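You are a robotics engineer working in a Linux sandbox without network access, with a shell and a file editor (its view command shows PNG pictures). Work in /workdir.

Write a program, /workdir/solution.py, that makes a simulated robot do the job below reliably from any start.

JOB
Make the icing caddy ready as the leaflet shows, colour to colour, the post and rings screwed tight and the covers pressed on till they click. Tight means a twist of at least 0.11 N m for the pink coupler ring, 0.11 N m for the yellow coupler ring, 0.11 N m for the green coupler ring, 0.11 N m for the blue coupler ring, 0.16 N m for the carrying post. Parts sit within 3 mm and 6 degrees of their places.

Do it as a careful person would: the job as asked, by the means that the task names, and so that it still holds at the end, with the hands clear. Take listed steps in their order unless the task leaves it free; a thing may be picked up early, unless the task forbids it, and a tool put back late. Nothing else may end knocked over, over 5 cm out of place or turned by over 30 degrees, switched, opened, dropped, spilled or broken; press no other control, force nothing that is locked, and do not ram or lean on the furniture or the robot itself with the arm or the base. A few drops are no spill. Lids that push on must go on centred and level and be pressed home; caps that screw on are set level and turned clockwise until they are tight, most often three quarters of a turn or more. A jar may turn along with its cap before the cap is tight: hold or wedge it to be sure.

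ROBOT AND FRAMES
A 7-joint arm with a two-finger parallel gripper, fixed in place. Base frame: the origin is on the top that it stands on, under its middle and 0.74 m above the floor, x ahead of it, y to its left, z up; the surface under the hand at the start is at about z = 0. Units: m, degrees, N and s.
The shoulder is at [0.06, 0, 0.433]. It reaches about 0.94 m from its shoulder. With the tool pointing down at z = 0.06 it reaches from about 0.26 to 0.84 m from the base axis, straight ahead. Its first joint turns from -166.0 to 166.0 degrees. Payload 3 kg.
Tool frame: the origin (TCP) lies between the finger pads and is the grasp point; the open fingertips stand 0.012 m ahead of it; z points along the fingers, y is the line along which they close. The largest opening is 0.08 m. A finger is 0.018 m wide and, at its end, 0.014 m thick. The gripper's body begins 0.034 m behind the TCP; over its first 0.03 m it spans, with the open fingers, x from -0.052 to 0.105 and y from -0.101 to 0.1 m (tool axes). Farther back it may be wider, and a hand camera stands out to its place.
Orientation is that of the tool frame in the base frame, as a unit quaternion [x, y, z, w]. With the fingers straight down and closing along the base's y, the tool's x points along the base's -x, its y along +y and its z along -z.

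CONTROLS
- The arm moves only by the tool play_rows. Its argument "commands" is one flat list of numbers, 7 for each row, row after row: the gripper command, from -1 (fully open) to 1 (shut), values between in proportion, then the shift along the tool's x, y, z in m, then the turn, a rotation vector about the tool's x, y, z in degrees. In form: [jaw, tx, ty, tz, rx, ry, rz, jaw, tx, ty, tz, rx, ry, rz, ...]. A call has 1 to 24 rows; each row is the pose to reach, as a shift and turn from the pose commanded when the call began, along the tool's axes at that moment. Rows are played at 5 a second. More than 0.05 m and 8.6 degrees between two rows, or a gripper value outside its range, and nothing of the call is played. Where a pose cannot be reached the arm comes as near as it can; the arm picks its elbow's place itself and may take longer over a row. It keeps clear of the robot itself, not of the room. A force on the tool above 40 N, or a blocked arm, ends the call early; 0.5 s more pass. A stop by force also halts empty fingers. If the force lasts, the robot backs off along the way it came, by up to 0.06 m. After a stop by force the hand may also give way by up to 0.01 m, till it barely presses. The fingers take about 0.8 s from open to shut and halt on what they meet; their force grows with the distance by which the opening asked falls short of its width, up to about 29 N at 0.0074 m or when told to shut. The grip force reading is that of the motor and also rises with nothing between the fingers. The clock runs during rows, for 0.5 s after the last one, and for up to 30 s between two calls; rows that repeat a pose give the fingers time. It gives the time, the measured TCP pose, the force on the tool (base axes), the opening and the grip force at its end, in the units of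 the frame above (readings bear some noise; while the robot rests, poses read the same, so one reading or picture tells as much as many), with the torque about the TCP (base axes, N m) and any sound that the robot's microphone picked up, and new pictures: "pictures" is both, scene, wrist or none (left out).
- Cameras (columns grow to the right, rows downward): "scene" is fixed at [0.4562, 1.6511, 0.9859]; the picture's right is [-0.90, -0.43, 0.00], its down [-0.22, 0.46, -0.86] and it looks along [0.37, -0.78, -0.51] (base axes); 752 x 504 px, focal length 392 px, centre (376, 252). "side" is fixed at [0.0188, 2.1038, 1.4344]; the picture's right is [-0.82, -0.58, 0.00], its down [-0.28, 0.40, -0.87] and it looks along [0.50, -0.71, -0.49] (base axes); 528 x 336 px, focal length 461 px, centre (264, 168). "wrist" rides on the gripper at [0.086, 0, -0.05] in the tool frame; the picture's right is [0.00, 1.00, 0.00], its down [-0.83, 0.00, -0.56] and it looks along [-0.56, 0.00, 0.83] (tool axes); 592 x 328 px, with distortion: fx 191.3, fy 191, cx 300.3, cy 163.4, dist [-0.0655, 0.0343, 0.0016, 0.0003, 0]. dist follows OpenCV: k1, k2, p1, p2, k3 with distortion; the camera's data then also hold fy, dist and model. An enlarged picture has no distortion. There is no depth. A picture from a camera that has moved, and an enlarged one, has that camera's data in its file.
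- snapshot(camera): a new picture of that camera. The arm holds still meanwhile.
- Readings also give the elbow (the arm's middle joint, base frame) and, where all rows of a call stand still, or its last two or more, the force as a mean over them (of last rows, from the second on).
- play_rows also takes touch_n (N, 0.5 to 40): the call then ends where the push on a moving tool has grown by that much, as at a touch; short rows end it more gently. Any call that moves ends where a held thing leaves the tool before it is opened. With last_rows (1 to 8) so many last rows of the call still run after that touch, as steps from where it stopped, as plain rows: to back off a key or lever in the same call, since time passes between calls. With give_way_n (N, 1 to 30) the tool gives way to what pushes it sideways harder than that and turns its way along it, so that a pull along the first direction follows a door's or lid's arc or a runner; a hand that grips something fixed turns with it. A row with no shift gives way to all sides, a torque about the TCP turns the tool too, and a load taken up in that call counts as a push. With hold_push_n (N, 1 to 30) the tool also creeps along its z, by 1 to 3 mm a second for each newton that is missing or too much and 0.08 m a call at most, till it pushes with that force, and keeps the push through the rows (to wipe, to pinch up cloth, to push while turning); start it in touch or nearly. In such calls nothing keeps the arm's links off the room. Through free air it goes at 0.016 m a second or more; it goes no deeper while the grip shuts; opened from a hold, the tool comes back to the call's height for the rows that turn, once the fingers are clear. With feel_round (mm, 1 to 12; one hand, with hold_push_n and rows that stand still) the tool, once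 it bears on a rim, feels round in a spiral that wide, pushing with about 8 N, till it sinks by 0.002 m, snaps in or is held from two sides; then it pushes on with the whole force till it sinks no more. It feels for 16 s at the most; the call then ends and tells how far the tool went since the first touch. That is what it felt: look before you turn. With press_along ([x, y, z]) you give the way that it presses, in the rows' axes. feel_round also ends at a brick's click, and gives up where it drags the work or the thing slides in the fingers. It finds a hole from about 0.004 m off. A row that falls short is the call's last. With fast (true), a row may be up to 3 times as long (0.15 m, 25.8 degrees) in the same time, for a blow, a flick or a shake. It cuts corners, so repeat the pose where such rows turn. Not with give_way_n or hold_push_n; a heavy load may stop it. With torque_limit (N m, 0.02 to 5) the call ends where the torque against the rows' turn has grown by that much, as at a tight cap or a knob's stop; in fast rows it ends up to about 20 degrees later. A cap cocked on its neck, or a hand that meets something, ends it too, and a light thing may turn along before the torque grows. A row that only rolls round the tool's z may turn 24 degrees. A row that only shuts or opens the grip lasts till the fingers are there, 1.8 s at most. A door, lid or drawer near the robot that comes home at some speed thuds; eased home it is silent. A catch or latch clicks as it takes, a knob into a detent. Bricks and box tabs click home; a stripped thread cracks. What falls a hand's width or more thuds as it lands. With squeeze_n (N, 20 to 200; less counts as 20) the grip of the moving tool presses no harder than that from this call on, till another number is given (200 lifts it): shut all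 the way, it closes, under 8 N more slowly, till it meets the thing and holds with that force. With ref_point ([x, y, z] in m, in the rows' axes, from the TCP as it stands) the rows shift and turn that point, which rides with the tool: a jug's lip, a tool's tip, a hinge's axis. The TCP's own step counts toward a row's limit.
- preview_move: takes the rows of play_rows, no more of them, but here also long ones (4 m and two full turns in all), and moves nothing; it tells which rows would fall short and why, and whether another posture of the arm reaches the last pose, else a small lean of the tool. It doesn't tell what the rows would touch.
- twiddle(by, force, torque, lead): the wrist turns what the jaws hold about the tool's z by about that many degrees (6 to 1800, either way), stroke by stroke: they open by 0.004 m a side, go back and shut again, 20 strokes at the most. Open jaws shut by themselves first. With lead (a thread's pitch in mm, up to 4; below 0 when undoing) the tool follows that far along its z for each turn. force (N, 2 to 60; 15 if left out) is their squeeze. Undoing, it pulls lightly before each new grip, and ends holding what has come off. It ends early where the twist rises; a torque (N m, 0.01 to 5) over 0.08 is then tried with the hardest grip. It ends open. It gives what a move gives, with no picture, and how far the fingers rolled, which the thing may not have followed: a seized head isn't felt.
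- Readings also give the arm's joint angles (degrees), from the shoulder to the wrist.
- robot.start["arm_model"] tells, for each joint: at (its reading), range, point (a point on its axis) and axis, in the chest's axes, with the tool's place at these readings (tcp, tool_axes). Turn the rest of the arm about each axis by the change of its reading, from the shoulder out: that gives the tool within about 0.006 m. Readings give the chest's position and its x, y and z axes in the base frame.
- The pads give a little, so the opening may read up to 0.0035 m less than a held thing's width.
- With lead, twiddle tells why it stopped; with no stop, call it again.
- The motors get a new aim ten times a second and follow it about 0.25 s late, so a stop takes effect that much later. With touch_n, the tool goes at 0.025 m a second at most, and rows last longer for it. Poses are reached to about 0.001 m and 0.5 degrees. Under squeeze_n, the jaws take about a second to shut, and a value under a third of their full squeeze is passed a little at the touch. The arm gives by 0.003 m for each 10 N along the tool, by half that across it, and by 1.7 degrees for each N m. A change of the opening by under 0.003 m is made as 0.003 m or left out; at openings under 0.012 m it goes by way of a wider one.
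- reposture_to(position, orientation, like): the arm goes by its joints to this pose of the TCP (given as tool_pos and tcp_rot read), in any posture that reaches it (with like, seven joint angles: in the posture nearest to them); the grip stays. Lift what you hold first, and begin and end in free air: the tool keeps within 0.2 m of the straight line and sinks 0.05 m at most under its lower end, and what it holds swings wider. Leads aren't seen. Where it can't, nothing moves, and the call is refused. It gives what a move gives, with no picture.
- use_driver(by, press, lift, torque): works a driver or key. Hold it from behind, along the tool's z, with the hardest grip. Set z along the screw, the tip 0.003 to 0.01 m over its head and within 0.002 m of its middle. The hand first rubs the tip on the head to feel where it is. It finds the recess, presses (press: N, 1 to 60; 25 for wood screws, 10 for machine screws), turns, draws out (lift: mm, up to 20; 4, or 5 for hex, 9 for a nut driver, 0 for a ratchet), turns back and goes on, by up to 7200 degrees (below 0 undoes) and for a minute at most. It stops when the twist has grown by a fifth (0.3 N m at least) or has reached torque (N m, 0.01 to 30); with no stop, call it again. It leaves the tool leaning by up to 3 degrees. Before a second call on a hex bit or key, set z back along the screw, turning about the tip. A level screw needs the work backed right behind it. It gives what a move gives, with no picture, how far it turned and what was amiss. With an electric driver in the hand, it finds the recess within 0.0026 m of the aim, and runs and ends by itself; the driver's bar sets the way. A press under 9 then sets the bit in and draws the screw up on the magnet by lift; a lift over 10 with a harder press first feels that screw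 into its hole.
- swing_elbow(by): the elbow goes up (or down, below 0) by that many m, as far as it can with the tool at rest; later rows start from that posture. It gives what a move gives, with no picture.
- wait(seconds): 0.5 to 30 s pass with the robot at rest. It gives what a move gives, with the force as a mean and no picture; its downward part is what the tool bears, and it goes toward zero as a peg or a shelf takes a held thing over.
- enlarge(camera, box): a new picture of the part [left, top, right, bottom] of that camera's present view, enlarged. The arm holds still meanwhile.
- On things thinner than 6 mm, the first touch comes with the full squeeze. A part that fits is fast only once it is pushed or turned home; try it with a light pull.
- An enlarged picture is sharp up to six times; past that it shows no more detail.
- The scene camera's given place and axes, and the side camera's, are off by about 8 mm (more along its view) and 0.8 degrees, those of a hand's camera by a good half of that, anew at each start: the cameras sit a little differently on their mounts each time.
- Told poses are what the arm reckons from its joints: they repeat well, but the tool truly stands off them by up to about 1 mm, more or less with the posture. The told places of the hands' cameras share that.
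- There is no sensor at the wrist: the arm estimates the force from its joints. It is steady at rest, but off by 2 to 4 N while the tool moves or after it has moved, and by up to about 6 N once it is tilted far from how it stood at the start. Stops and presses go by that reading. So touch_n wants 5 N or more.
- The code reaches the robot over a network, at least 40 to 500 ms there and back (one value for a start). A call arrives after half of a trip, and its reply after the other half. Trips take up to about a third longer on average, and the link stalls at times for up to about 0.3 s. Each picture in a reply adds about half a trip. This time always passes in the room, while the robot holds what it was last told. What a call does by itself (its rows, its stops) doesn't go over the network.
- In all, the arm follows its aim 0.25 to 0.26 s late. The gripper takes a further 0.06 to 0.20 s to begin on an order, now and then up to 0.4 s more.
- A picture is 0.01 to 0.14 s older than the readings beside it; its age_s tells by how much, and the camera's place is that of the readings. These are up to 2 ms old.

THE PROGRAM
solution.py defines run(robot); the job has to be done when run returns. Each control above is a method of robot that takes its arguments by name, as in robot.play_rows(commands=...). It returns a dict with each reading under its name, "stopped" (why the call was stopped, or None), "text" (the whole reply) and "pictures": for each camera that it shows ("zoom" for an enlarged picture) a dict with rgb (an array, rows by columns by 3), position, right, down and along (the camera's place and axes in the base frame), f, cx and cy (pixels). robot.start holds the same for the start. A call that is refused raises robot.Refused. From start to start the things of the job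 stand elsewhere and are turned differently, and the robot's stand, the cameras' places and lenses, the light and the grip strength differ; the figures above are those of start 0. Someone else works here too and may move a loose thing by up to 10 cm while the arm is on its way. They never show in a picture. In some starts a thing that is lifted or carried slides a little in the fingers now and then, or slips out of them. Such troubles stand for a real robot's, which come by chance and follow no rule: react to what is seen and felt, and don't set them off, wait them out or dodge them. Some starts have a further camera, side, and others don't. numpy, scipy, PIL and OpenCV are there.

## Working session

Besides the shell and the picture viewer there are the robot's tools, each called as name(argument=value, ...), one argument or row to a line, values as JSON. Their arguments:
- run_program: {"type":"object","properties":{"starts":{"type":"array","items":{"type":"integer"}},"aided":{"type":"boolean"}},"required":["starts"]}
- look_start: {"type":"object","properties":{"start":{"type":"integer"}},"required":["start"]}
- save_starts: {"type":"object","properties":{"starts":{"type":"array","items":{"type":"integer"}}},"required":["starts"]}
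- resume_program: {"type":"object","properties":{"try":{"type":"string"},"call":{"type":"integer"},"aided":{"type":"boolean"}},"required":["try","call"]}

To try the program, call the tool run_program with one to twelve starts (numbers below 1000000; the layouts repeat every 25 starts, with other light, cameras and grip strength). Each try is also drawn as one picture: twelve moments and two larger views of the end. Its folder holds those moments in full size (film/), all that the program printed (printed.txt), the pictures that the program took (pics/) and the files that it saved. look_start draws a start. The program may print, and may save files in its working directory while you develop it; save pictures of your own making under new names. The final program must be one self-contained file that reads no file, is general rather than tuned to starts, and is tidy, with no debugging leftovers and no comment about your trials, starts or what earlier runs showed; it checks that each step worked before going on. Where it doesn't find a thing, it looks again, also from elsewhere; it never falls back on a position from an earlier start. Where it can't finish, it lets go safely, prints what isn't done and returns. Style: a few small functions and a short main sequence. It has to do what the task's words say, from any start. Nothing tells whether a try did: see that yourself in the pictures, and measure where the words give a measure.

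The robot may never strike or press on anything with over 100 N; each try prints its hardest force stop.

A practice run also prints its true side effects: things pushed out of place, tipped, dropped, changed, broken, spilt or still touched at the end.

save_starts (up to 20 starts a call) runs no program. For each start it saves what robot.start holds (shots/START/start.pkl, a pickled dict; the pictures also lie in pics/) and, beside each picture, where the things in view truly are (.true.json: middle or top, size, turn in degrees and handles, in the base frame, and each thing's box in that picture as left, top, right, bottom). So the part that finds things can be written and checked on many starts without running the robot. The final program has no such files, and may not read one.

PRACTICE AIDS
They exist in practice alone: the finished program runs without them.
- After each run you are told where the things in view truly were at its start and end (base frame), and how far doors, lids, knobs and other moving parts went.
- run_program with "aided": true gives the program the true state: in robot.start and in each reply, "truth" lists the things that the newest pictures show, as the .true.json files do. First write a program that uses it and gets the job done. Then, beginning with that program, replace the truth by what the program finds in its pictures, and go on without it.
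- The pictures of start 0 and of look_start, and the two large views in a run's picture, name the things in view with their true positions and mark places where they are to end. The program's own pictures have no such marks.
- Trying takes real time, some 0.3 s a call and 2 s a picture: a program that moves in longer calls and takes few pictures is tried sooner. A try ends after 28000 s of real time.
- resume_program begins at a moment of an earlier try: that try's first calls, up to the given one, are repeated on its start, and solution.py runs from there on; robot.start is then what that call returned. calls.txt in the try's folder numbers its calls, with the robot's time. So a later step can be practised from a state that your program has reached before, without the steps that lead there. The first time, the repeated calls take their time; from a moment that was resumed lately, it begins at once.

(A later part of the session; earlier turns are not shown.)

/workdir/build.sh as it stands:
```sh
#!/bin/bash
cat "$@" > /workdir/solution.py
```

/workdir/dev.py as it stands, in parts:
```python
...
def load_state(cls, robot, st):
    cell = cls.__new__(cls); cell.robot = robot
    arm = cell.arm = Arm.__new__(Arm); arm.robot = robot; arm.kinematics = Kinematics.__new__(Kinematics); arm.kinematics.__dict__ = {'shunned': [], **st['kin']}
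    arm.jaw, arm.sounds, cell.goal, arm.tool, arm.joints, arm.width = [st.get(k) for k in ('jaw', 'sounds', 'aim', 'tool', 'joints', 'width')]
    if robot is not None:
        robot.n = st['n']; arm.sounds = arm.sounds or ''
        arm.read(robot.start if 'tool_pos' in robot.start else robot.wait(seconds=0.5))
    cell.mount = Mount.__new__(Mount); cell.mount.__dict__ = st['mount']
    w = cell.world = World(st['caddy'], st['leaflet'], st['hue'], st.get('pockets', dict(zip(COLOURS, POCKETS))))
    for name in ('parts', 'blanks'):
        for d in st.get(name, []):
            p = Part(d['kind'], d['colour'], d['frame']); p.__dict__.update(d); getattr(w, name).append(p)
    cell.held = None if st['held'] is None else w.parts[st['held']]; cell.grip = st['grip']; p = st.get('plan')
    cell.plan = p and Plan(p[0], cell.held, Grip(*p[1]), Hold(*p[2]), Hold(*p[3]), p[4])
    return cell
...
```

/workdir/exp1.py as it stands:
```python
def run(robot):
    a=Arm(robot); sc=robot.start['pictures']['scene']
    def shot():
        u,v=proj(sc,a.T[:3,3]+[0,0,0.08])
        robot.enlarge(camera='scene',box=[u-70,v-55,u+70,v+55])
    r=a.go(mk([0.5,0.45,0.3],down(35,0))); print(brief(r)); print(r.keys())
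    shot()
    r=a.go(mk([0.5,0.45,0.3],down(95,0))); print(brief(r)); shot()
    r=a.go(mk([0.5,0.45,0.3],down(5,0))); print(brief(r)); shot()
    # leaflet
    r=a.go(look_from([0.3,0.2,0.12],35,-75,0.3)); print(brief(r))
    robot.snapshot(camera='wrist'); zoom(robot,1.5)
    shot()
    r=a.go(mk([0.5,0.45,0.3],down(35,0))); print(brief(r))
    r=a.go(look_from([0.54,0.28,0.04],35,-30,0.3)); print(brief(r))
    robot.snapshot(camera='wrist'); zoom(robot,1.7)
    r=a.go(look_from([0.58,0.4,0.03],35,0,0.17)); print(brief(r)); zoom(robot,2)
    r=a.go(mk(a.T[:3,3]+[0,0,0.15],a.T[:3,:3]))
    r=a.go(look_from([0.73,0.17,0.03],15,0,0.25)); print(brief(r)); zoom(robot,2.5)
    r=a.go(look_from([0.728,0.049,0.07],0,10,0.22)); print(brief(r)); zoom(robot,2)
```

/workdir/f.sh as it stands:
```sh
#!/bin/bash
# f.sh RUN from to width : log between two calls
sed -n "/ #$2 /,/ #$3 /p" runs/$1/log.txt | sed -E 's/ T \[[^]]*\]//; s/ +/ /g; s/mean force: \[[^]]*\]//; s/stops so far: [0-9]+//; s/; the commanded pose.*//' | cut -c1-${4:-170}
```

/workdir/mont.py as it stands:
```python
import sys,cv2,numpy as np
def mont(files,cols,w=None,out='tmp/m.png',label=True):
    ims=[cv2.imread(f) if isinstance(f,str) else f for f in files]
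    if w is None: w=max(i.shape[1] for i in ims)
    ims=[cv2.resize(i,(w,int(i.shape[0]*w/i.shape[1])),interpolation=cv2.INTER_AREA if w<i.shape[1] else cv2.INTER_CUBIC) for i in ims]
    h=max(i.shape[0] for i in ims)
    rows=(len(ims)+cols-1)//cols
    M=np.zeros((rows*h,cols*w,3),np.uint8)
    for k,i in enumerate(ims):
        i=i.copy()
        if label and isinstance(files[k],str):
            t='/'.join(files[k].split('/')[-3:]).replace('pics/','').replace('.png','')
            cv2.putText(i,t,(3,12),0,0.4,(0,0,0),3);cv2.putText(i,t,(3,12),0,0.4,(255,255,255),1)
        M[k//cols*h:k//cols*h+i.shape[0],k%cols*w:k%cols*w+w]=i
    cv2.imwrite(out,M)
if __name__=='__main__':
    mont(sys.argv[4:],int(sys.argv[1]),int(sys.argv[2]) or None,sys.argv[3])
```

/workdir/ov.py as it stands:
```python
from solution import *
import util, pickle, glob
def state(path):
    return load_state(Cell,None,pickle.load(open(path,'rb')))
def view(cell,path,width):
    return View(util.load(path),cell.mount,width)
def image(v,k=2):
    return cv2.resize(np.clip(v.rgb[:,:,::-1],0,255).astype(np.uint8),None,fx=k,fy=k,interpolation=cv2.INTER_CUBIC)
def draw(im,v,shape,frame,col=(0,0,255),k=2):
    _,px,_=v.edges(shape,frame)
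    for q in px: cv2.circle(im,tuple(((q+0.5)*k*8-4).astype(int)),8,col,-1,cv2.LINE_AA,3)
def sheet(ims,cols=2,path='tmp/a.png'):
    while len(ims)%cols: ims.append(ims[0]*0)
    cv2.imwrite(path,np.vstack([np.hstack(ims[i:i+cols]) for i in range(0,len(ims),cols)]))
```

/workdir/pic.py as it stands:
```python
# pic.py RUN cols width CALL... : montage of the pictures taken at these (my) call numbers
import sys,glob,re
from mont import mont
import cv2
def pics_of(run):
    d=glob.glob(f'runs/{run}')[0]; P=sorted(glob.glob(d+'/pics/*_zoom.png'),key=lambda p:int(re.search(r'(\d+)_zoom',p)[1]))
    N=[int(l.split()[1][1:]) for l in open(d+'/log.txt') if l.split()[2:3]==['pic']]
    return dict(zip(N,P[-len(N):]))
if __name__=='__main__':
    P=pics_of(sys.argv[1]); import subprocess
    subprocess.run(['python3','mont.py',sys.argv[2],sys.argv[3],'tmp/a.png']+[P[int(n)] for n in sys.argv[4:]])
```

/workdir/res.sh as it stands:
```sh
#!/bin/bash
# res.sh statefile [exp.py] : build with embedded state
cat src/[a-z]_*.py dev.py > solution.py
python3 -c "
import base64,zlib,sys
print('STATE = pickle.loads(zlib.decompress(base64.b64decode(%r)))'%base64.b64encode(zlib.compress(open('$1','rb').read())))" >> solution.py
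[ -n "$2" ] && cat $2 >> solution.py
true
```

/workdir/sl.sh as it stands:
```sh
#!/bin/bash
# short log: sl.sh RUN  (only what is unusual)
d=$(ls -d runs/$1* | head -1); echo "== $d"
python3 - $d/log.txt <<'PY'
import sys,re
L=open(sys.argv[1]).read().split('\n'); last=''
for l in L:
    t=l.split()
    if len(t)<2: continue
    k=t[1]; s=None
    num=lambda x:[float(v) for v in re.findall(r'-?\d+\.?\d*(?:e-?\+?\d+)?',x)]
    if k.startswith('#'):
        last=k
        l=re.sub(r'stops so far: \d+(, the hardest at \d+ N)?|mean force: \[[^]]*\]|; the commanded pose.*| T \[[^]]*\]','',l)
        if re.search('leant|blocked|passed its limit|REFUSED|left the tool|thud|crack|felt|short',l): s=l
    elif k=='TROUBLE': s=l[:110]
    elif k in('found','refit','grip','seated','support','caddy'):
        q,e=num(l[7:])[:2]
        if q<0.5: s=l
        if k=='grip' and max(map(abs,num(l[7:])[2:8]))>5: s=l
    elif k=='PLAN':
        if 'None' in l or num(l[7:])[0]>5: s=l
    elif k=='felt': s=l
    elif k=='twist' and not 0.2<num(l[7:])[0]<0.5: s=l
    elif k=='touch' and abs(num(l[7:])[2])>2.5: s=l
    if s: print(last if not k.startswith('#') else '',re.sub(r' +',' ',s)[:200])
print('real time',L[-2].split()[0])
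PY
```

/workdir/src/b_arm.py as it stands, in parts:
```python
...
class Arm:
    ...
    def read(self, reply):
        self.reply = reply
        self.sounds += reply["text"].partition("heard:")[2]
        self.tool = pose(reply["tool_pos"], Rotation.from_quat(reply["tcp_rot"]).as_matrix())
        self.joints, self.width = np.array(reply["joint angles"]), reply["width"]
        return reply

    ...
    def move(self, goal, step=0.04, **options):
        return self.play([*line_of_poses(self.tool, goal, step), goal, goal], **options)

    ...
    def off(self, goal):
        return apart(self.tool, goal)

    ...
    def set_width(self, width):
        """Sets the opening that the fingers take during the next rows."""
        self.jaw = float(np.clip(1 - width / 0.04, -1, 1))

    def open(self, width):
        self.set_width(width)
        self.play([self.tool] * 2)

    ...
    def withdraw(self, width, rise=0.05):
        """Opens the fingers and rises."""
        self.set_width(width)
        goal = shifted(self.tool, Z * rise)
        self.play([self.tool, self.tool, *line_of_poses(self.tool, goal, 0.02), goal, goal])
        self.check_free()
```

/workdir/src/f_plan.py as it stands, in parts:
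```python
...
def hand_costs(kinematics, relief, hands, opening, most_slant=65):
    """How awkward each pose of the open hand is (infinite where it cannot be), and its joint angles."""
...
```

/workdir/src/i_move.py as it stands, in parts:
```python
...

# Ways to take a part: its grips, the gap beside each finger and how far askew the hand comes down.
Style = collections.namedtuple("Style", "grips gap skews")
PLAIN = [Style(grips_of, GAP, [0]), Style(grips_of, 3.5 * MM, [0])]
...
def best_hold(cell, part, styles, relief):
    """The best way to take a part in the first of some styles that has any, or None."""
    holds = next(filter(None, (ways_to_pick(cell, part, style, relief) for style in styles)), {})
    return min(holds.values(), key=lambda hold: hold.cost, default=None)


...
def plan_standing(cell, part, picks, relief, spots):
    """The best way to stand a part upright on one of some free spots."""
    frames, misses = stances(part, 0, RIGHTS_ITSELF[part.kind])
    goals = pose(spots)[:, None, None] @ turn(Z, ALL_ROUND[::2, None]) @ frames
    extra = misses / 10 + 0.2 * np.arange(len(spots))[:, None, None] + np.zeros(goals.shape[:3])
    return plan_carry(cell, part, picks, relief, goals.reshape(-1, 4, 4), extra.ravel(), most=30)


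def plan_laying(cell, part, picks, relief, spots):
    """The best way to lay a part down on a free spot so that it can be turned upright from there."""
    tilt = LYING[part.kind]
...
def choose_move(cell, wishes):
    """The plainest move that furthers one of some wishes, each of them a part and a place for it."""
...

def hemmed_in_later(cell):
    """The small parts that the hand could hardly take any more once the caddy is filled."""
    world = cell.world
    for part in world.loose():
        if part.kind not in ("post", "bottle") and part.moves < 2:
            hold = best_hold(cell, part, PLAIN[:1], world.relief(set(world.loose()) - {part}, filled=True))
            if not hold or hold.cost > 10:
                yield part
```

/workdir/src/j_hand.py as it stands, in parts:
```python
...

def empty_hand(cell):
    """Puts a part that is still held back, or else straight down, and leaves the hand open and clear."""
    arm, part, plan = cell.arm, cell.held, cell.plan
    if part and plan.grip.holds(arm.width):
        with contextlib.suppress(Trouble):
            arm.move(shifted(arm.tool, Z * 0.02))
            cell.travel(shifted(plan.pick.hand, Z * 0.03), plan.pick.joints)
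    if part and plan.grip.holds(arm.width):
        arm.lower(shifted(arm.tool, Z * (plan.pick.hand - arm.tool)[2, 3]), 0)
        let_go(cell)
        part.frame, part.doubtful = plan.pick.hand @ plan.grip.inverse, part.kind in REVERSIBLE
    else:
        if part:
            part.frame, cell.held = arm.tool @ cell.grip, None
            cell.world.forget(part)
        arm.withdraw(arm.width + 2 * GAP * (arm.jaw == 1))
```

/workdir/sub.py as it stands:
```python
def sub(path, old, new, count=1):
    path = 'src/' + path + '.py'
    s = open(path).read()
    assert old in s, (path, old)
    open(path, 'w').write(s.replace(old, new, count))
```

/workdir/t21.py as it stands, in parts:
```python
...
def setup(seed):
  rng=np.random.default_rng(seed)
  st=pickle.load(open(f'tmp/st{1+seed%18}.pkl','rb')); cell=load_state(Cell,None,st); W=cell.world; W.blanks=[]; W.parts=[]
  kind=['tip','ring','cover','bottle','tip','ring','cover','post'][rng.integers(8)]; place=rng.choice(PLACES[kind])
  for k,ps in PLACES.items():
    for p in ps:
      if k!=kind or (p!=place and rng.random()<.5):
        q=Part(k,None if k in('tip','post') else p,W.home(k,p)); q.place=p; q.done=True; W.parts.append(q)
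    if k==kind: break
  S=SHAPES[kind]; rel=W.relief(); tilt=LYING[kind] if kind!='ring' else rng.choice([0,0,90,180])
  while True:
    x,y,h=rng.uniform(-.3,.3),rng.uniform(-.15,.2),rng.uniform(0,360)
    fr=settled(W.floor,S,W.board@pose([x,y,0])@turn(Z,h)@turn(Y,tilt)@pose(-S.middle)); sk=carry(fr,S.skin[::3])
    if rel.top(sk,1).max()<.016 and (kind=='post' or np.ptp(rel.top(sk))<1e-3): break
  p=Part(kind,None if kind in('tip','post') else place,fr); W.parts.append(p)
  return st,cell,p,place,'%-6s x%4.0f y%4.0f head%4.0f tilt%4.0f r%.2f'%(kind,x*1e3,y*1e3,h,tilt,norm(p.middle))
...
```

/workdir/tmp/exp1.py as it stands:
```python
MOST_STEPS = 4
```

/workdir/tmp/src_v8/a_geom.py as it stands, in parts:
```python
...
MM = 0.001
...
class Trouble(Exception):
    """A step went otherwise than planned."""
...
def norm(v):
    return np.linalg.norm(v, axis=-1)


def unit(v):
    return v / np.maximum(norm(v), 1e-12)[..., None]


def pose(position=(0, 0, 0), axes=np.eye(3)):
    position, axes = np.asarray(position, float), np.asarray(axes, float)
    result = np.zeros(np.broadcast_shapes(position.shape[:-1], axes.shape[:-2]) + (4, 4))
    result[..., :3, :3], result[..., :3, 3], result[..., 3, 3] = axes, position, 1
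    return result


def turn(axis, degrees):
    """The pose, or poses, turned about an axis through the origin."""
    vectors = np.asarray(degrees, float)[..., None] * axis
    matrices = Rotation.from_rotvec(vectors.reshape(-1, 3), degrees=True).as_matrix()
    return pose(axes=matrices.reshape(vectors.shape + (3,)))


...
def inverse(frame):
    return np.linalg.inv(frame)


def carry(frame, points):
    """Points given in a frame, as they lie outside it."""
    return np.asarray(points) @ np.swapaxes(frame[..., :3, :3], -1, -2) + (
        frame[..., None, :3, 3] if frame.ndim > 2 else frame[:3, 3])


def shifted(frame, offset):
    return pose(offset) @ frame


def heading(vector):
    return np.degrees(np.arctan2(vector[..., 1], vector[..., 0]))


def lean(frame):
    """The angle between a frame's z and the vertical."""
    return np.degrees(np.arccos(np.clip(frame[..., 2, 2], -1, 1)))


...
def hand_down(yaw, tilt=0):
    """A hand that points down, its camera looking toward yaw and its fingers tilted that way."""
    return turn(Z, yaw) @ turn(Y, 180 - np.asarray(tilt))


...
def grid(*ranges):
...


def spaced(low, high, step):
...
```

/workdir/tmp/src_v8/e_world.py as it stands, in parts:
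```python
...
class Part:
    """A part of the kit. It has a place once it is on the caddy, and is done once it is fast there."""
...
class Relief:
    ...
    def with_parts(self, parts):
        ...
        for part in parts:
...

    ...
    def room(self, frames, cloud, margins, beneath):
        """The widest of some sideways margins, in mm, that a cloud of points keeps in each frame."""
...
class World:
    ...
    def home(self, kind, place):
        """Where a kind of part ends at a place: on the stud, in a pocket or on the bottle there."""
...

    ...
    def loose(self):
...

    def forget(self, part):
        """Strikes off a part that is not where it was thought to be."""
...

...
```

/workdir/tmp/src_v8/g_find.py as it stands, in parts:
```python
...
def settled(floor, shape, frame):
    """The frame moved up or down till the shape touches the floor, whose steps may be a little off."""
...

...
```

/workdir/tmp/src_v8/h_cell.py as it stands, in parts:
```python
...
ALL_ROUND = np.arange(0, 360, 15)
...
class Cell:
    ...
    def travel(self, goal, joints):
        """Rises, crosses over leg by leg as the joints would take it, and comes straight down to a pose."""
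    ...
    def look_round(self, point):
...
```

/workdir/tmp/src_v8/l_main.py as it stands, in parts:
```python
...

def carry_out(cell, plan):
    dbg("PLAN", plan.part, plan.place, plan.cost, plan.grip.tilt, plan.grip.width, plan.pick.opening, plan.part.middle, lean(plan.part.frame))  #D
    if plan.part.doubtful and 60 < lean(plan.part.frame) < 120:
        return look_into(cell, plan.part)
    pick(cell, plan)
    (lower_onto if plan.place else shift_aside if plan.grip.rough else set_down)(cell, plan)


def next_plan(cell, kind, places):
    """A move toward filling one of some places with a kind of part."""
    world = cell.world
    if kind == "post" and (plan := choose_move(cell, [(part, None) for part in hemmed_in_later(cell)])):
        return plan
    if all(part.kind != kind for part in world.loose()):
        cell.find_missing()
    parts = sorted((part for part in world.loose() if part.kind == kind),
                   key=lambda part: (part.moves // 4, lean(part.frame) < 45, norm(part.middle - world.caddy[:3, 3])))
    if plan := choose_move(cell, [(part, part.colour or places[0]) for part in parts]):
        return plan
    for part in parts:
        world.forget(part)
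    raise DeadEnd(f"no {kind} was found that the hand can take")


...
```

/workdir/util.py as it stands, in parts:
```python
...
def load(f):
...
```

```bash
cd /workdir; ./sl.sh 033_start103 | cut -c1-170; grep "found yellow bottle" runs/033_start103/log.txt | tail -8; ls runs/033_start103/state_01* | xargs -n1 basename | tr '\n' ' '; grep -B6 "left the tool; the c" runs/033_start103/log.txt | head -7 | cut -c1-140
```

```text
== runs/033_start103
#39  281 PLAN green cover None 5.01 90 0.039 0.043 [0.48 0.6 0.01] 90
#42  325 PLAN green cover None 5.37 90 0.039 0.043 [0.48 0.6 0.01] 90
#86  491 twist -0.03
  644 #113 play 24r j1.00 [-191.8 43.8 -80.3] [-14.3 0.1 110. ] -> t309.5 [466.2 214.7 159.9] F [1.2, -1.9, -0.6] w0.0 q [ 6 20 19 141 -28 26 -22] stopped in row 8: the h
#113  644 TROUBLE the arm was stopped on its way (stopped in row 8: the held thing left the tool; the commanded p
#122  664 found yellow bottle 0.475 25.5 [0.38 0.2 0.02] 90 0
#122  664 found yellow bottle 0.338 -25 [0.4 0.17 0.02] 89 0
#147  737 touch [ 0.25 -0.25 18.17] [-1.2, 0.2, -1.8]
#149  747 felt again [ 0.25 0.05 -0.53]
#165  794 TROUBLE no bottle was found that the hand can take
#188  841 found yellow bottle 0 0 [-0.21 0.72 0.05] 0 0
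#188  841 TROUBLE no bottle was found that the hand can take
#211  892 found yellow bottle 0 0 [-0.2 0.72 0.05] 0 0
#211  893 TROUBLE no bottle was found that the hand can take
#234  939 found yellow bottle 0.336 -16.9 [0.4 0.17 0.03] 92.4 0
#234  940 TROUBLE no bottle was found that the hand can take
real time 945
   664 found yellow bottle 0.475 25.5 [0.38 0.2  0.02] 90 0
   664 found yellow bottle 0.338 -25 [0.4  0.17 0.02] 89 0
   841 found yellow bottle 0.61 54.7 [0.38 0.2  0.03] 89 1
   841 found yellow bottle 0 0 [-0.21  0.72  0.05] 0 0
   892 found yellow bottle 0.614 54.6 [0.38 0.2  0.03] 89.7 2
   892 found yellow bottle 0 0 [-0.2   0.72  0.05] 0 0
   939 found yellow bottle 0.633 59.1 [0.38 0.2  0.03] 90.1 3
   939 found yellow bottle 0.336 -16.9 [0.4  0.17 0.03] 92.4 0
state_0106.pkl state_0113.pkl state_0122.pkl state_0134.pkl state_0135.pkl state_0150.pkl state_0151.pkl state_0164.pkl state_0165.pkl state_0188.pkl    633 #108 play 14r j0.07 [ 78.2 109.5 134.5] [-10.2   6.3  62.3]  -> t301.9 [468.4 177.2 160.6] F [-0.1, -0.6, 1.6] T [0.05, -0.21, 0.11] 
   634 #109 pic
   634 refit yellow bottle 0.731 53 [ 0.93 -0.39  0.  ] [-0.01  0.01  0.27]
   635 #110 play 3r j0.07 [-3.4 -1.1 24.9] [-0.2 -0.1 -0.3]  -> t303.8 [469.5 177.8 134.9] F [0.7, 1.2, 1.1] T [-0.12, -0.13, 0.32] w36.5 q 
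   637 #111 play 3r j0.07 [-3.6 -0.1 29.2] [ 0.3 -0.3 -0.3] {'touch_n': 9} -> t306.0 [469.5 177.4 105.4] F [-1.0, 0.0, 0.1] T [-0.09, -0.24,
   639 #112 play 2r j1.00 [ 0. -0.  0.] [-0.  0.  0.]  -> t307.3 [469.6 177.4 105.5] F [-0.7, 0.3, 0.1] T [-0.11, -0.25, 0.14] w24.2 q [  6 
   644 #113 play 24r j1.00 [-191.8   43.8  -80.3] [-14.3   0.1 110. ]  -> t309.5 [466.2 214.7 159.9] F [1.2, -1.9, -0.6] T [0.17, -0.17, 0.1
```

```bash
cd /workdir && python3 why.py runs/033_start103/state_0188.pkl "yellow bottle" | grep -v "^alone" | awk 'NR<3 || $6>0'; python3 pic.py 033_start103 2 592 118 120 122
```

```text
[0.382 0.197 0.026] 0.43057745288024163 [-0.499  0.866  0.017] leaflet [ 0.392  0.15   0.     0.082  0.432 -0.    -0.019  0.322  0.257  0.292  0.04   0.257]
all grips_of 0.006 0.025 corner 0 finger 0 body 0 reach 0 miss 0.000 headroom -1.000
all grips_of 0.01 0.025 corner 8 finger 0 body 0 reach 0 miss 0.000 headroom -1.000
all grips_of 0.01 0.044 corner 21 finger 0 body 0 reach 0 miss 0.000 headroom -1.000
all grips_of 0.016 0.025 corner 187 finger 0 body 0 reach 0 miss 0.000 headroom -1.000
all grips_of 0.016 0.044 corner 247 finger 0 body 0 reach 0 miss 0.000 headroom -1.000
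all grips_of 0.02 0.025 corner 217 finger 0 body 0 reach 0 miss 0.000 headroom -1.000
all grips_of 0.02 0.044 corner 179 finger 0 body 0 reach 0 miss 0.000 headroom -1.000
```

View /workdir/tmp/a.png

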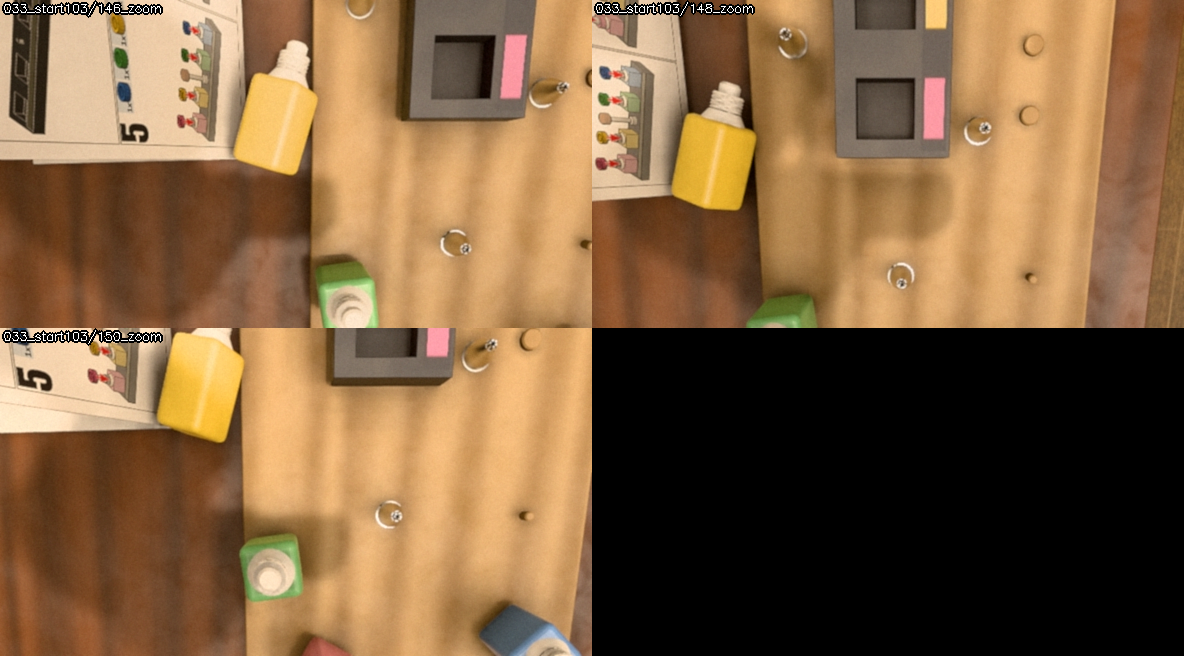

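```bash
cd /workdir && python3 - <<'E'
s=open('t21.py').read()
s=s.replace("    fr=settled(","    if seed>=1000: x,y,_=carry(inverse(W.board)@W.leaflet,np.array([rng.uniform(-.21,.21),-rng.uniform(0.008,0.04),0]))\n    fr=settled(")
s=s.replace("['tip','ring','cover','bottle','tip','ring','cover','post']","['tip','ring','cover','bottle','tip','bottle' if seed>=1000 else 'ring','cover','post']")
open('t21.py','w').write(s)
E
export OMP_NUM_THREADS=1; (timeout 550 python3 t21.py 1000 1060 > tmp/d1.txt &  timeout 550 python3 t21.py 1060 1120 > tmp/d2.txt; wait); cat tmp/d1.txt tmp/d2.txt | awk '{print $2,$(NF-1)}' | sort | uniq -c | tr '\n' ';' | tr -s ' '; echo; grep -h STUCK tmp/d[12].txt | sort -k2,2 | cut -c1-45 | paste - -; sed -n 1,75p src/g_find.py | grep -n "def settled" -B1 -A8; grep -n "def grounded" -A4 src/*.py; grep -n "def finger_clouds" -A6 src/c_shapes.py
```

```text
 11 bottle STUCK; 2 bottle direct; 5 bottle exact; 1 bottle rough45; 8 bottle rough64; 3 bottle rough76; 3 cover STUCK; 2 cover direct; 10 cover exact; 5 cover rough43; 3 cover rough48; 4 cover rough60; 5 post direct; 1 post exact; 1 post rough44; 3 post rough46; 6 post rough64; 2 ring STUCK; 3 ring direct; 4 ring exact; 1 ring rough42; 1 ring rough47; 2 ring rough55; 3 tip STUCK; 1 tip direct; 6 tip exact; 7 tip rough40; 15 tip rough52; 2 tip rough60;
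1004 bottle x-165 y 141 head 176 tilt  90 r0.	1009 bottle x  94 y 135 head 356 tilt  90 r0.
1010 bottle x  38 y 140 head 351 tilt  90 r0.	1025 bottle x   7 y 143 head 359 tilt  90 r0.
1036 bottle x  42 y 156 head 189 tilt  90 r0.	1038 bottle x  48 y 151 head   3 tilt  90 r0.
1045 bottle x -18 y 134 head 179 tilt  90 r0.	1056 bottle x  51 y 145 head 186 tilt  90 r0.
1071 bottle x  88 y 151 head 177 tilt  90 r0.	1094 bottle x -67 y 135 head 183 tilt  90 r0.
1102 bottle x  32 y 146 head 182 tilt  90 r0.	1106 cover  x -93 y 132 head 335 tilt  90 r0.
1111 cover  x -49 y 132 head 201 tilt  90 r0.	1113 cover  x -14 y 132 head 183 tilt  90 r0.
1021 ring   x 183 y 124 head 265 tilt  90 r0.	1070 ring   x  36 y 131 head 289 tilt   0 r0.
1067 tip    x-101 y 135 head 203 tilt 107 r0.	1068 tip    x 130 y 131 head 160 tilt 107 r0.
1088 tip    x -28 y 129 head 331 tilt 107 r0.	
21-
22:def settled(floor, shape, frame):
23-    """The frame moved up or down till the shape touches the floor, whose steps may be a little off."""
24-    skin = carry(frame, shape.skin[::3])
25-    below = floor.top(skin + around(np.arange(0, 360, 90), 2.5 * MM)[:, None]).min(0)
26-    return shifted(frame, Z * (below - skin[:, 2]).max())
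27-
28-
29-@functools.cache
30-def resting_poses(kind, tilt, step):
src/g_find.py:17:def grounded(shape, frame, level):
src/g_find.py-18-    """The frame moved up or down till the shape touches a level."""
src/g_find.py-19-    return shifted(frame, Z * (level - carry(frame, shape.skin)[:, 2].min()))
src/g_find.py-20-
src/g_find.py-21-
174:def finger_clouds(width, step):
175-    return [(cloud + Y * width / 2) * [1, side, 1] for cloud in box_points(FINGER, step) for side in (-1, 1)]
```

```bash
cd /workdir && cat > tmp/ed.py <<'E'
import sys; sys.path.insert(0,'.')
from sub import sub
sub('i_move','''def hemmed_in_later(cell):''','''def way_out(cell, part, direction):
    """The shifts that take a part straight to where a plain grip is possible, or None."""
    relief, shifts = cell.world.relief([part]), np.outer(np.arange(0, 0.4, 0.01), direction)
    core = part.shape.middle + 0.7 * (part.shape.skin[::7] - part.shape.middle)
    shifts = shifts[np.logical_and.accumulate(relief.room(shifted(part.frame, shifts), core, (1,), 0) > 0)]
    for count in range(5, len(shifts), 3):
        moved = Part(part.kind, part.colour, shifted(part.frame, shifts[count - 2]))
        if best_hold(cell, moved, PLAIN[:1], relief.with_parts([moved])):
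            return shifts[:count + 1]
    return None


def pushes(cell, part):
    """Ways to push a part along the board or the leaflet, with the shut fingers, to where it can be gripped."""
    world, kinematics, skin = cell.world, cell.arm.kinematics, carry(part.frame, part.shape.skin) - part.middle
    before, during = world.relief(), world.relief([part])
    for direction in [sign * frame[:3, 0] for frame in (world.board, world.leaflet) for sign in (-1, 1)]:
        if (shifts := way_out(cell, part, direction)) is None:
            continue
        behind = pose(part.middle + direction * ((skin @ direction).min() - 0.028)) @ turn(Z, heading(direction))
        shifts, lowest = np.vstack([shifts[:2], shifts + direction * 0.015]), skin[:, 2].min()
        for aside, depth, yaw, tilt in grid((0, -5, 5, -10, 10), (0.1, 0.4, 0.7), (90, 270), (0, -15, 15, -30, 30)):
            hands = shifted(behind @ pose([0, aside * MM, 12 * MM + depth * lowest]) @ hand_down(yaw, tilt), shifts)
            if np.isfinite(hand_costs(kinematics, before, hands[:1], 0)[0]):
                costs, joints = hand_costs(kinematics, during, hands, 0)
                if np.isfinite(cost := costs.max() + abs(aside) - 5 * depth + len(shifts) / 4):
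                    yield Push(cost, part, hands, joints[0])


def hemmed_in_later(cell):''')
sub('i_move','''
# Ways to take a part''','''Push = collections.namedtuple("Push", "cost part hands joints")

# Ways to take a part''')
sub('j_hand','''def empty_hand(cell):''','''def push_free(cell, push):
    """Pushes a part along with the shut fingers, and looks for how it has come to lie."""
    arm, (first, *_, last) = cell.arm, push.hands
    arm.set_width(0)
    cell.travel(shifted(first, Z * 0.04), push.joints)
    cell.world.forget(push.part)
    for goal in (first, last):
        arm.move(goal, touch_n=8)
        if arm.off(goal) > 0.01:
            raise Trouble(f"the {push.part} could not be pushed free")
    arm.withdraw(0)
    cell.look_round(push.part.middle + (last - first)[:3, 3])


def empty_hand(cell):''')
sub('l_main','''def carry_out(cell, plan):
''','''def carry_out(cell, plan):
    if isinstance(plan, Push):
        return push_free(cell, plan)
''')
sub('l_main','''        return plan
    for part in parts:
''','''        return plan
    if push := min((push for part in parts for push in pushes(cell, part)), key=lambda push: push.cost, default=None):
        return push
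    for part in parts:
''')
E
python3 tmp/ed.py; ./build.sh src/[a-z]_*.py dev.py; cat > t22.py <<'E'
from t21 import *
def show(name,cell,p):
    t=time.time(); P=sorted(pushes(cell,p),key=lambda x:x.cost)
    print(name,len(P),*(['cost %.1f len %d lean %.0f z %.0f'%(P[0].cost,len(P[0].hands),180-lean(P[0].hands[0]),P[0].hands[0][2,3]*1e3)] if P else [[None if (s:=way_out(cell,p,sg*f[:3,0])) is None else len(s) for f in(cell.world.board,cell.world.leaflet) for sg in(-1,1)]]),'%.0fs'%(time.time()-t),flush=True)
for a in sys.argv[1:]:
    if a.isdigit(): st,cell,p,place,text=setup(int(a)); show(a+' '+text,cell,p)
    else:
        cell=load_state(Cell,None,pickle.load(open(a,'rb'))); show(a,cell,[p for p in cell.world.loose() if p.kind=='bottle'][0])
E
export OMP_NUM_THREADS=1; python3 t22.py runs/033_start103/state_0188.pkl 1004 1009 1010 1025 1036 1038 1045 1056 1071 1094 1102 > tmp/d1.txt & python3 t22.py 137 127 129 142 178 1106 1111 1113 1021 1070 1067 1068 1088; wait; cat tmp/d1.txt
```

```text
137 bottle x   6 y -87 head 169 tilt  90 r0.62 115 cost 1.4 len 11 lean 15 z 39 10s
127 tip    x-110 y  55 head 346 tilt 107 r0.59 0 [12, 36, 12, 36] 4s
129 tip    x 166 y 127 head 328 tilt 107 r0.47 0 [None, 30, None, None] 3s
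142 tip    x  32 y 133 head  80 tilt 107 r0.38 0 [12, 9, None, 9] 2s
178 tip    x-134 y  58 head 289 tilt 107 r0.44 0 [9, None, 9, 27] 4s
1106 cover  x -93 y 132 head 335 tilt  90 r0.52 0 [12, None, 12, None] 4s
1111 cover  x -49 y 132 head 201 tilt  90 r0.43 0 [6, None, 6, None] 1s
1113 cover  x -14 y 132 head 183 tilt  90 r0.46 0 [24, None, None, 30] 3s
1021 ring   x 183 y 124 head 265 tilt  90 r0.38 0 [30, 6, 27, 6] 4s
1070 ring   x  36 y 131 head 289 tilt   0 r0.45 0 [12, 18, 12, 18] 2s
1067 tip    x-101 y 135 head 203 tilt 107 r0.59 0 [30, None, 15, None] 2s
1068 tip    x 130 y 131 head 160 tilt 107 r0.44 1 cost 13.9 len 41 lean 15 z 19 2s
1088 tip    x -28 y 129 head 331 tilt 107 r0.49 0 [None, None, 27, None] 4sTraceback (most recent call last):
  File "/workdir/t22.py", line 8, in <module>
    cell=load_state(Cell,None,pickle.load(open(a,'rb'))); show(a,cell,[p for p in cell.world.loose() if p.kind=='bottle'][0])
                                                                      ~~~~~~~~~~~~~~~~~~~~~~~~~~~~~~~~~~~~~~~~~~~~~~~~~~~^^^
IndexError: list index out of range
```

```bash
cd /workdir && python3 - <<'E'
s=open('src/i_move.py').read()
a=s.index('def pushes('); b=s.index('def hemmed_in_later')
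s=s[:a]+'''def plan_push(cell, part, shifts):
    """The best way to push a part through some shifts with the shut fingers, or None."""
    direction, skin = unit(shifts[-1]), carry(part.frame, part.shape.skin) - part.middle
    behind = pose(part.middle + direction * ((skin @ direction).min() - 0.028)) @ turn(Z, heading(direction))
    aside, depth, yaw, tilt = grid(spaced(-0.01, 0.01, 5 * MM), (0.1, 0.4, 0.7), ALL_ROUND, spaced(-40, 40, 10)).T
    tips = pose(np.outer(aside, Y) + np.outer(depth * skin[:, 2].min(), Z))
    hands, extra = behind @ tips @ hand_down(yaw, tilt) @ pose(-Z * 12 * MM), np.abs(aside) / MM - 5 * depth
    costs, joints = hand_costs(cell.arm.kinematics, cell.world.relief(), hands, 0)
    relief, shifts = cell.world.relief([part]), shifts + direction * 0.015
    for shift in shifts:
        left = np.isfinite(costs)
        costs[left] = np.maximum(costs[left], hand_costs(cell.arm.kinematics, relief, shifted(hands[left], shift), 0)[0])
    cost, best = (costs + extra).min() + len(shifts) / 4, (costs + extra).argmin()
    return Push(cost, part, hands[best], joints[best], shifts[-1]) if np.isfinite(cost) else None


def choose_push(cell, parts):
    """The best way to push one of some parts along the board or the leaflet to where it can be gripped, or None."""
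    directions = [sign * frame[:3, 0] for frame in (cell.world.board, cell.world.leaflet) for sign in (-1, 1)]
    ways = [(part, way_out(cell, part, direction)) for part in parts for direction in directions]
    pushes = [plan_push(cell, part, shifts) for part, shifts in ways if shifts is not None]
    return min(filter(None, pushes), key=lambda push: push.cost, default=None)


'''+s[b:]
s=s.replace('"cost part hands joints"','"cost part hand joints shift"')
open('src/i_move.py','w').write(s)
s=open('src/j_hand.py').read()
s=s.replace('''    arm, (first, *_, last) = cell.arm, push.hands
''','''    arm = cell.arm
''').replace('shifted(first, Z * 0.04), push','shifted(push.hand, Z * 0.04), push').replace('for goal in (first, last):','for goal in (push.hand, shifted(push.hand, push.shift)):').replace('push.part.middle + (last - first)[:3, 3]','push.part.middle + push.shift')
open('src/j_hand.py','w').write(s)
E
./build.sh src/[a-z]_*.py dev.py; cat > t22.py <<'E'
from t21 import *
def show(name,cell,p):
    t=time.time(); P=choose_push(cell,[p])
    print(name[:32],*(['cost %.1f len %.2f lean %.0f z %.0f'%(P.cost,norm(P.shift),180-lean(P.hand),P.hand[2,3]*1e3)] if P else ['NONE']),'%.0fs'%(time.time()-t),flush=True)
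for a in sys.argv[1:]:
    if a.isdigit(): st,cell,p,place,text=setup(int(a)); show(a+' '+text,cell,p)
    else:
        cell=load_state(Cell,None,pickle.load(open(a,'rb'))); p=cell.world.blanks[-1]; cell.world.parts.append(p); show(a,cell,p)
E
export OMP_NUM_THREADS=1; timeout 560 python3 t22.py runs/033_start103/state_0188.pkl 1004 1009 1010 1025 1036 1038 1045 1056 1071 1094 1102 > tmp/d1.txt & timeout 560 python3 t22.py 137 127 129 142 178 1106 1111 1113 1021 1070 1067 1068 1088; wait; cat tmp/d1.txt
```

```text
137 bottle x   6 y -87 head 169  cost -1.1 len 0.10 lean 20 z 32 15s
127 tip    x-110 y  55 head 346  NONE 3s
129 tip    x 166 y 127 head 328  NONE 2s
142 tip    x  32 y 133 head  80  NONE 1s
178 tip    x-134 y  58 head 289  NONE 2s
1106 cover  x -93 y 132 head 335 cost 9.7 len 0.12 lean 20 z 24 3s
1111 cover  x -49 y 132 head 201 NONE 1s
1113 cover  x -14 y 132 head 183 NONE 2s
1021 ring   x 183 y 124 head 265 NONE 3s
1070 ring   x  36 y 131 head 289 NONE 1s
1067 tip    x-101 y 135 head 203 cost 4.6 len 0.15 lean 20 z 16 2s
1068 tip    x 130 y 131 head 160 cost 19.9 len 0.40 lean 20 z 16 3s
1088 tip    x -28 y 129 head 331 NONE 2s
runs/033_start103/state_0188.pkl cost 2.7 len 0.13 lean 20 z 35 8s
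1004 bottle x-165 y 141 head 176 cost 0.4 len 0.07 lean 20 z 24 9s
1009 bottle x  94 y 135 head 356 cost 8.1 len 0.22 lean 20 z 31 4s
1010 bottle x  38 y 140 head 351 cost 2.6 len 0.15 lean 20 z 24 6s
1025 bottle x   7 y 143 head 359 cost 4.3 len 0.16 lean 20 z 31 3s
1036 bottle x  42 y 156 head 189 NONE 0s
1038 bottle x  48 y 151 head   3 cost 2.7 len 0.19 lean 20 z 24 7s
1045 bottle x -18 y 134 head 179 cost 9.9 len 0.34 lean 20 z 31 4s
1056 bottle x  51 y 145 head 186 cost 2.7 len 0.19 lean 20 z 18 6s
1071 bottle x  88 y 151 head 177 cost 1.6 len 0.12 lean 10 z 18 3s
1094 bottle x -67 y 135 head 183 cost 9.2 len 0.30 lean 20 z 31 2s
1102 bottle x  32 y 146 head 182 cost 2.9 len 0.21 lean 20 z 18 6s
```

```bash
cd /workdir && cat > tmp/ed.py <<'E'
import sys; sys.path.insert(0,'.')
from sub import sub
sub('l_main','''    if plan := choose_move(cell, [(part, part.colour or places[0]) for part in parts]):
        return plan
    if push := min((push for part in parts for push in pushes(cell, part)), key=lambda push: push.cost, default=None):
        return push
''','''    if plan := choose_move(cell, [(part, part.colour or places[0]) for part in parts]) or choose_push(cell, parts):
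        return plan
''')
sub('i_move','''    direction, skin = unit(shifts[-1]), carry(part.frame, part.shape.skin) - part.middle
''','''    kinematics, direction = cell.arm.kinematics, unit(shifts[-1])
    skin = carry(part.frame, part.shape.skin) - part.middle
''')
sub('i_move','hand_costs(cell.arm.kinematics, cell.world.relief(), hands, 0)','hand_costs(kinematics, cell.world.relief(), hands, 0)')
sub('i_move','hand_costs(cell.arm.kinematics, relief, shifted(hands[left]','hand_costs(kinematics, relief, shifted(hands[left]')
E
python3 tmp/ed.py; echo "MOST_STEPS = 5" > tmp/exp1.py && ./res.sh runs/033_start103/state_0164.pkl tmp/exp1.py; for s in 100 104 106; do ./sl.sh 033_start$s | grep -B1 "TROUBLE" | grep -v "^--" | cut -c1-130; done
```

```text
#219  974 refit tip 0.325 -8.24 [7.35 5.86 0. ] [-0. -0. -0.03]
#219  974 TROUBLE the tip is no longer where it was
#79  493 PLAN pink cover None 6.77 75 0.028 0.035 [0.37 0.53 0.03] 90
#82  505 TROUBLE things lie otherwise than was planned for
  1034 #223 play 17r j1.00 [162.1 217.3 -56.3] [ 0.4 0.3 -64.1] -> t570.0 [538.7 367. 160.1] F [0.2, -1.8, -2.8] w0.0 q [ 39 34 -2
#223  1034 TROUBLE the arm was stopped on its way (stopped in row 14: the held thing left the tool; the commanded 
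#232  1050 found blue bottle 0.259 -58.5 [0.56 0.34 0.04] 90 0
#280  1179 TROUBLE things lie otherwise than was planned for
  2101 #491 play 24r j1.00 [ 10.1 98. -72.4] [ -1.8 0.2 107.9] -> t1190.9 [145.3 681.9 55.2] F [0.6, 1.6, -1.2] w6.4 q [ 68 60 16 
#491  2101 TROUBLE the arm was stopped on its way (stopped in row 10: the held thing left the tool; the commanded 
  2137 #508 play 19r j1.00 [ -2.2 92.4 -90.9] [-1.9 -0.7 72.9] -> t1226.3 [171.5 636.6 78.5] F [0.9, -1.0, -1.8] w0.0 q [ 65 52 15
#508  2137 TROUBLE the arm was stopped on its way (stopped in row 13: the held thing left the tool; the commanded 
#449  2036 PLAN green cover green 6.66 -60 0.028 0.04 [0.2 0.62 0.03] 90
#452  2041 TROUBLE things lie otherwise than was planned for
```

resume_program(
  try="033_start103",
  call=164,
)

```text
start 103: the program ran to its end; ended at 523 s after 41 calls; force stops 0; side effects: none; picture: runs/034_start103/film.png
truly, at the start (base frame, m): pink icing bottle middle [0.629, 0.088, 0.065], turned 106.0 degrees; star piping tip middle [0.571, 0.225, 0.032], turned -132.0 degrees; yellow icing bottle middle [0.469, 0.177, 0.065], turned -25.0 degrees; star piping tip middle [0.527, 0.361, 0.032], turned -34.0 degrees; green icing bottle middle [0.528, 0.126, 0.065], turned -127.0 degrees; star piping tip middle [0.514, 0.558, 0.008], turned -38.0 degrees; blue icing bottle middle [0.728, 0.23, 0.065], turned -90.0 degrees; star piping tip middle [0.368, 0.3, 0.032], turned -2.0 degrees; pink coupler ring middle [0.151, 0.606, 0.023], turned 60.0 degrees; pink tip cover middle [0.251, 0.762, 0.028], turned 160.0 degrees; yellow coupler ring middle [0.18, 0.665, 0.023], turned -30.0 degrees; yellow tip cover middle [0.208, 0.733, 0.028],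 turned -33.0 degrees; green coupler ring middle [0.237, 0.402, 0.023], turned 175.0 degrees; green tip cover middle [0.484, 0.602, 0.014], turned 43.0 degrees; blue coupler ring middle [0.091, 0.511, 0.018], turned 124.0 degrees; blue tip cover middle [0.179, 0.444, 0.027], turned -96.0 degrees
truly, at the end (base frame, m): pink icing bottle middle [0.461, 0.316, 0.075], turned -135.0 degrees; star piping tip middle [0.571, 0.225, 0.032], turned -132.0 degrees; yellow icing bottle middle [0.681, 0.249, 0.036], turned -123.0 degrees; star piping tip middle [0.527, 0.361, 0.032], turned -34.0 degrees; green icing bottle middle [0.322, 0.454, 0.075], turned -45.0 degrees; star piping tip middle [0.514, 0.558, 0.008], turned -38.0 degrees; blue icing bottle middle [0.266, 0.511, 0.075], turned 43.0 degrees; star piping tip middle [0.368, 0.3, 0.032], turned -2.0 degrees; pink coupler ring middle [0.151, 0.606, 0.023], turned 60.0 degrees; pink tip cover middle [0.251, 0.762, 0.028], turned 160.0 degrees; yellow coupler ring middle [0.18, 0.665, 0.023], turned -30.0 degrees; yellow tip cover middle [0.208, 0.733, 0.028], turned -33.0 degrees; green coupler ring middle [0.237, 0.402, 0.023], turned 175.0 degrees; green tip cover middle [0.044, 0.624, 0.028], turned -107.0 degrees; blue coupler ring middle [0.091, 0.511, 0.018], turned 124.0 degrees; blue tip cover middle [0.179, 0.444, 0.027], turned -96.0 degrees
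Trouble: the arm was stopped on its way (stopped in row 4: the held thing left the tool; the commanded pose is now the measured one)
Not done: bottle (yellow), tip (pink), tip (yellow), tip (green), tip (blue), ring (pink), ring (yellow), ring (green), ring (blue), cover (pink), cover (yellow), cover (green), cover (blue)
```

```bash
cd /workdir && ./f.sh 034_start103 166 205 170 | sed -E 's/ q \[[^]]*\]//; s/-> t[0-9.]+//' | grep -v "pic\|STATE\|repo" | grep -E "touch_n|found|PLAN|TROUBLE|j1.00|refit|grip" | cut -c1-150 | head -40
```

```text
 502 #166 play 22r j1.00 [-49.9 134.5 17.6] [-18.4 14.2 103.6]  [329.9 256.5 147.1] F [0.3, -3.6, -1.1] w0.0 
 503 #167 play 4r j1.00 [-25.9 -0.2 71.5] [ 0.1 -0. -0.1]  [329.7 256.6 71.4] F [0.8, -2.6, -1.1] w0.0 
 505 #168 play 4r j1.00 [-13.8 -0.4 37.9] [ 0.1 -0. -0.1] {'touch_n': 8}  [329.8 257.1 31.1] F [0.5, -1.2, 0.2] w0.0 
 510 #169 play 4r j1.00 [-15.2 -63.7 -5.4] [-0.1 0.4 0.3] {'touch_n': 8}  [375.8 210.3 30.6] F [0.8, -2.2, -1.1] w0.0 
 512 #170 play 7r j1.00 [ 17.2 0. -46.9] [-0. -0. -0.]  [376.3 210. 81. ] F [0.8, -2.1, -2.2] w0.0 
 516 #171 play 20r j1.00 [ 118.9 -149.8 -249.7] [-26.9 1.7 70. ]  [429.9 66.5 355.5] F [0.8, -0.8, -2.7] w0.0 
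 519 #173 play 7r j1.00 [ 29.6 129.8 10.7] [-0.2 -0.4 -0.2]  [499.4 181.2 356.5] F [1.0, -1.6, -1.6] w0.0 
 522 #175 play 6r j1.00 [-74.5 -70.6 -29.9] [-0. -0.1 0.1]  [506.9 73.9 356.1] F [-1.3, -0.9, -1.9] w0.0 
 525 found yellow bottle 0.77 151 [0.41 0.16 0.02] 90 0
 525 found yellow bottle 0.464 27.5 [0.43 0.13 0.02] 90 0
 527 PLAN yellow bottle None 6.54 -120 0.044 0.056 [0.41 0.16 0.02] 90
 535 refit yellow bottle 0.662 38 [-0.28 0.1 0.01] [ 0. 0. -0.05]
 539 #181 play 3r j-0.40 [-14.8 -0.8 26.2] [-0.1 0.1 -0.1] {'touch_n': 9}  [430.3 124.2 27.3] F [0.4, 0.2, 0.1] w56.2 
 541 #182 play 2r j1.00 [0. 0. 0.] [-0. -0. 0.]  [430.4 124.2 27.4] F [0.3, 0.7, 0.2] w42.7 
 543 #183 play 24r j1.00 [ 20.9 71.4 -41.9] [ 29.1 -0.4 -71.8]  [430.6 123.5 138.8] F [0.4, 0.3, -0.5] w0.0 stopped in row 4: the hel
 543 TROUBLE the arm was stopped on its way (stopped in row 4: the held thing left the tool
 562 found yellow bottle 0.775 150 [0.42 0.15 0.02] 90 0
 562 found yellow bottle 0.464 28.6 [0.43 0.12 0.02] 90 0
 564 PLAN yellow bottle None 5.57 -120 0.044 0.056 [0.42 0.15 0.02] 90
 572 refit yellow bottle 0.69 42.9 [-0.28 0.29 0.01] [ 0. 0. -0.]
 575 #197 play 3r j-0.40 [-14.5 -0.2 26.3] [0. 0.2 0.1] {'touch_n': 9}  [433.4 118.8 24.5] F [0.4, -2.0, -1.7] w56.4 
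 577 #198 play 2r j1.00 [ 0. 0. -0.] [0. 0. 0.]  [433.2 118.8 24.5] F [0.3, -2.2, 0.0] w42.5 
 584 #199 play 21r j1.00 [ 73.1 156.4 -49.8] [ 25.5 2.9 -76.8]  [551.9 227.7 104.3] F [-0.5, -1.8, -3.3] w42.5 
 590 #200 play 16r j1.00 [-143.8 -1.1 -19.5] [ 41.4 14.9 -58.2]  [681.9 281.2 68.4] F [-1.4, -2.5, -2.6] w42.5 
 591 grip yellow bottle 0.602 30.4 [ 0.1 -1.67 -5.6 ] [-3.4 -0.08 -0.04]
 594 #202 play 3r j1.00 [-7.9 -0. 11.7] [ 0.1 -3.2 -0.1]  [682. 282. 54.1] F [-0.4, -1.2, -2.8] w42.5 
 597 #203 play 8r j1.00 [-4.2 0.1 7.7] [ 0. -0.4 0.2] {'touch_n': 7}  [681.6 282.9 45.2] F [0.0, -1.7, -0.8] w42.5 
```

```bash
cd /workdir && cat > tmp/ed.py <<'E'
import sys; sys.path.insert(0,'.')
from sub import sub
sub('l_main','''    for part in parts:
        world.forget(part)
    raise DeadEnd''','''    for part in parts:
        world.forget(part)
    if not parts:
        world.suppose(kind, places[0])
    raise DeadEnd''')
sub('e_world','''    def relief(self, without''','''    def suppose(self, kind, place):
        """Lists a part that was found nowhere as having fallen into its place, so that it is looked for there."""
        self.parts.append(Part(kind, None if kind in ("post", "tip") else place, self.home(kind, place)))
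        self.parts[-1].place = place

    def relief(self, without''')
E
python3 tmp/ed.py; ./build.sh src/[a-z]_*.py dev.py; awk 'length>120 && !/#D$/' src/*.py; cp -r src tmp/src_v9; OMP_NUM_THREADS=1 python3 t4.py tmp/st3.pkl | tail -1
```

```text
  all placed in 21 moves
```

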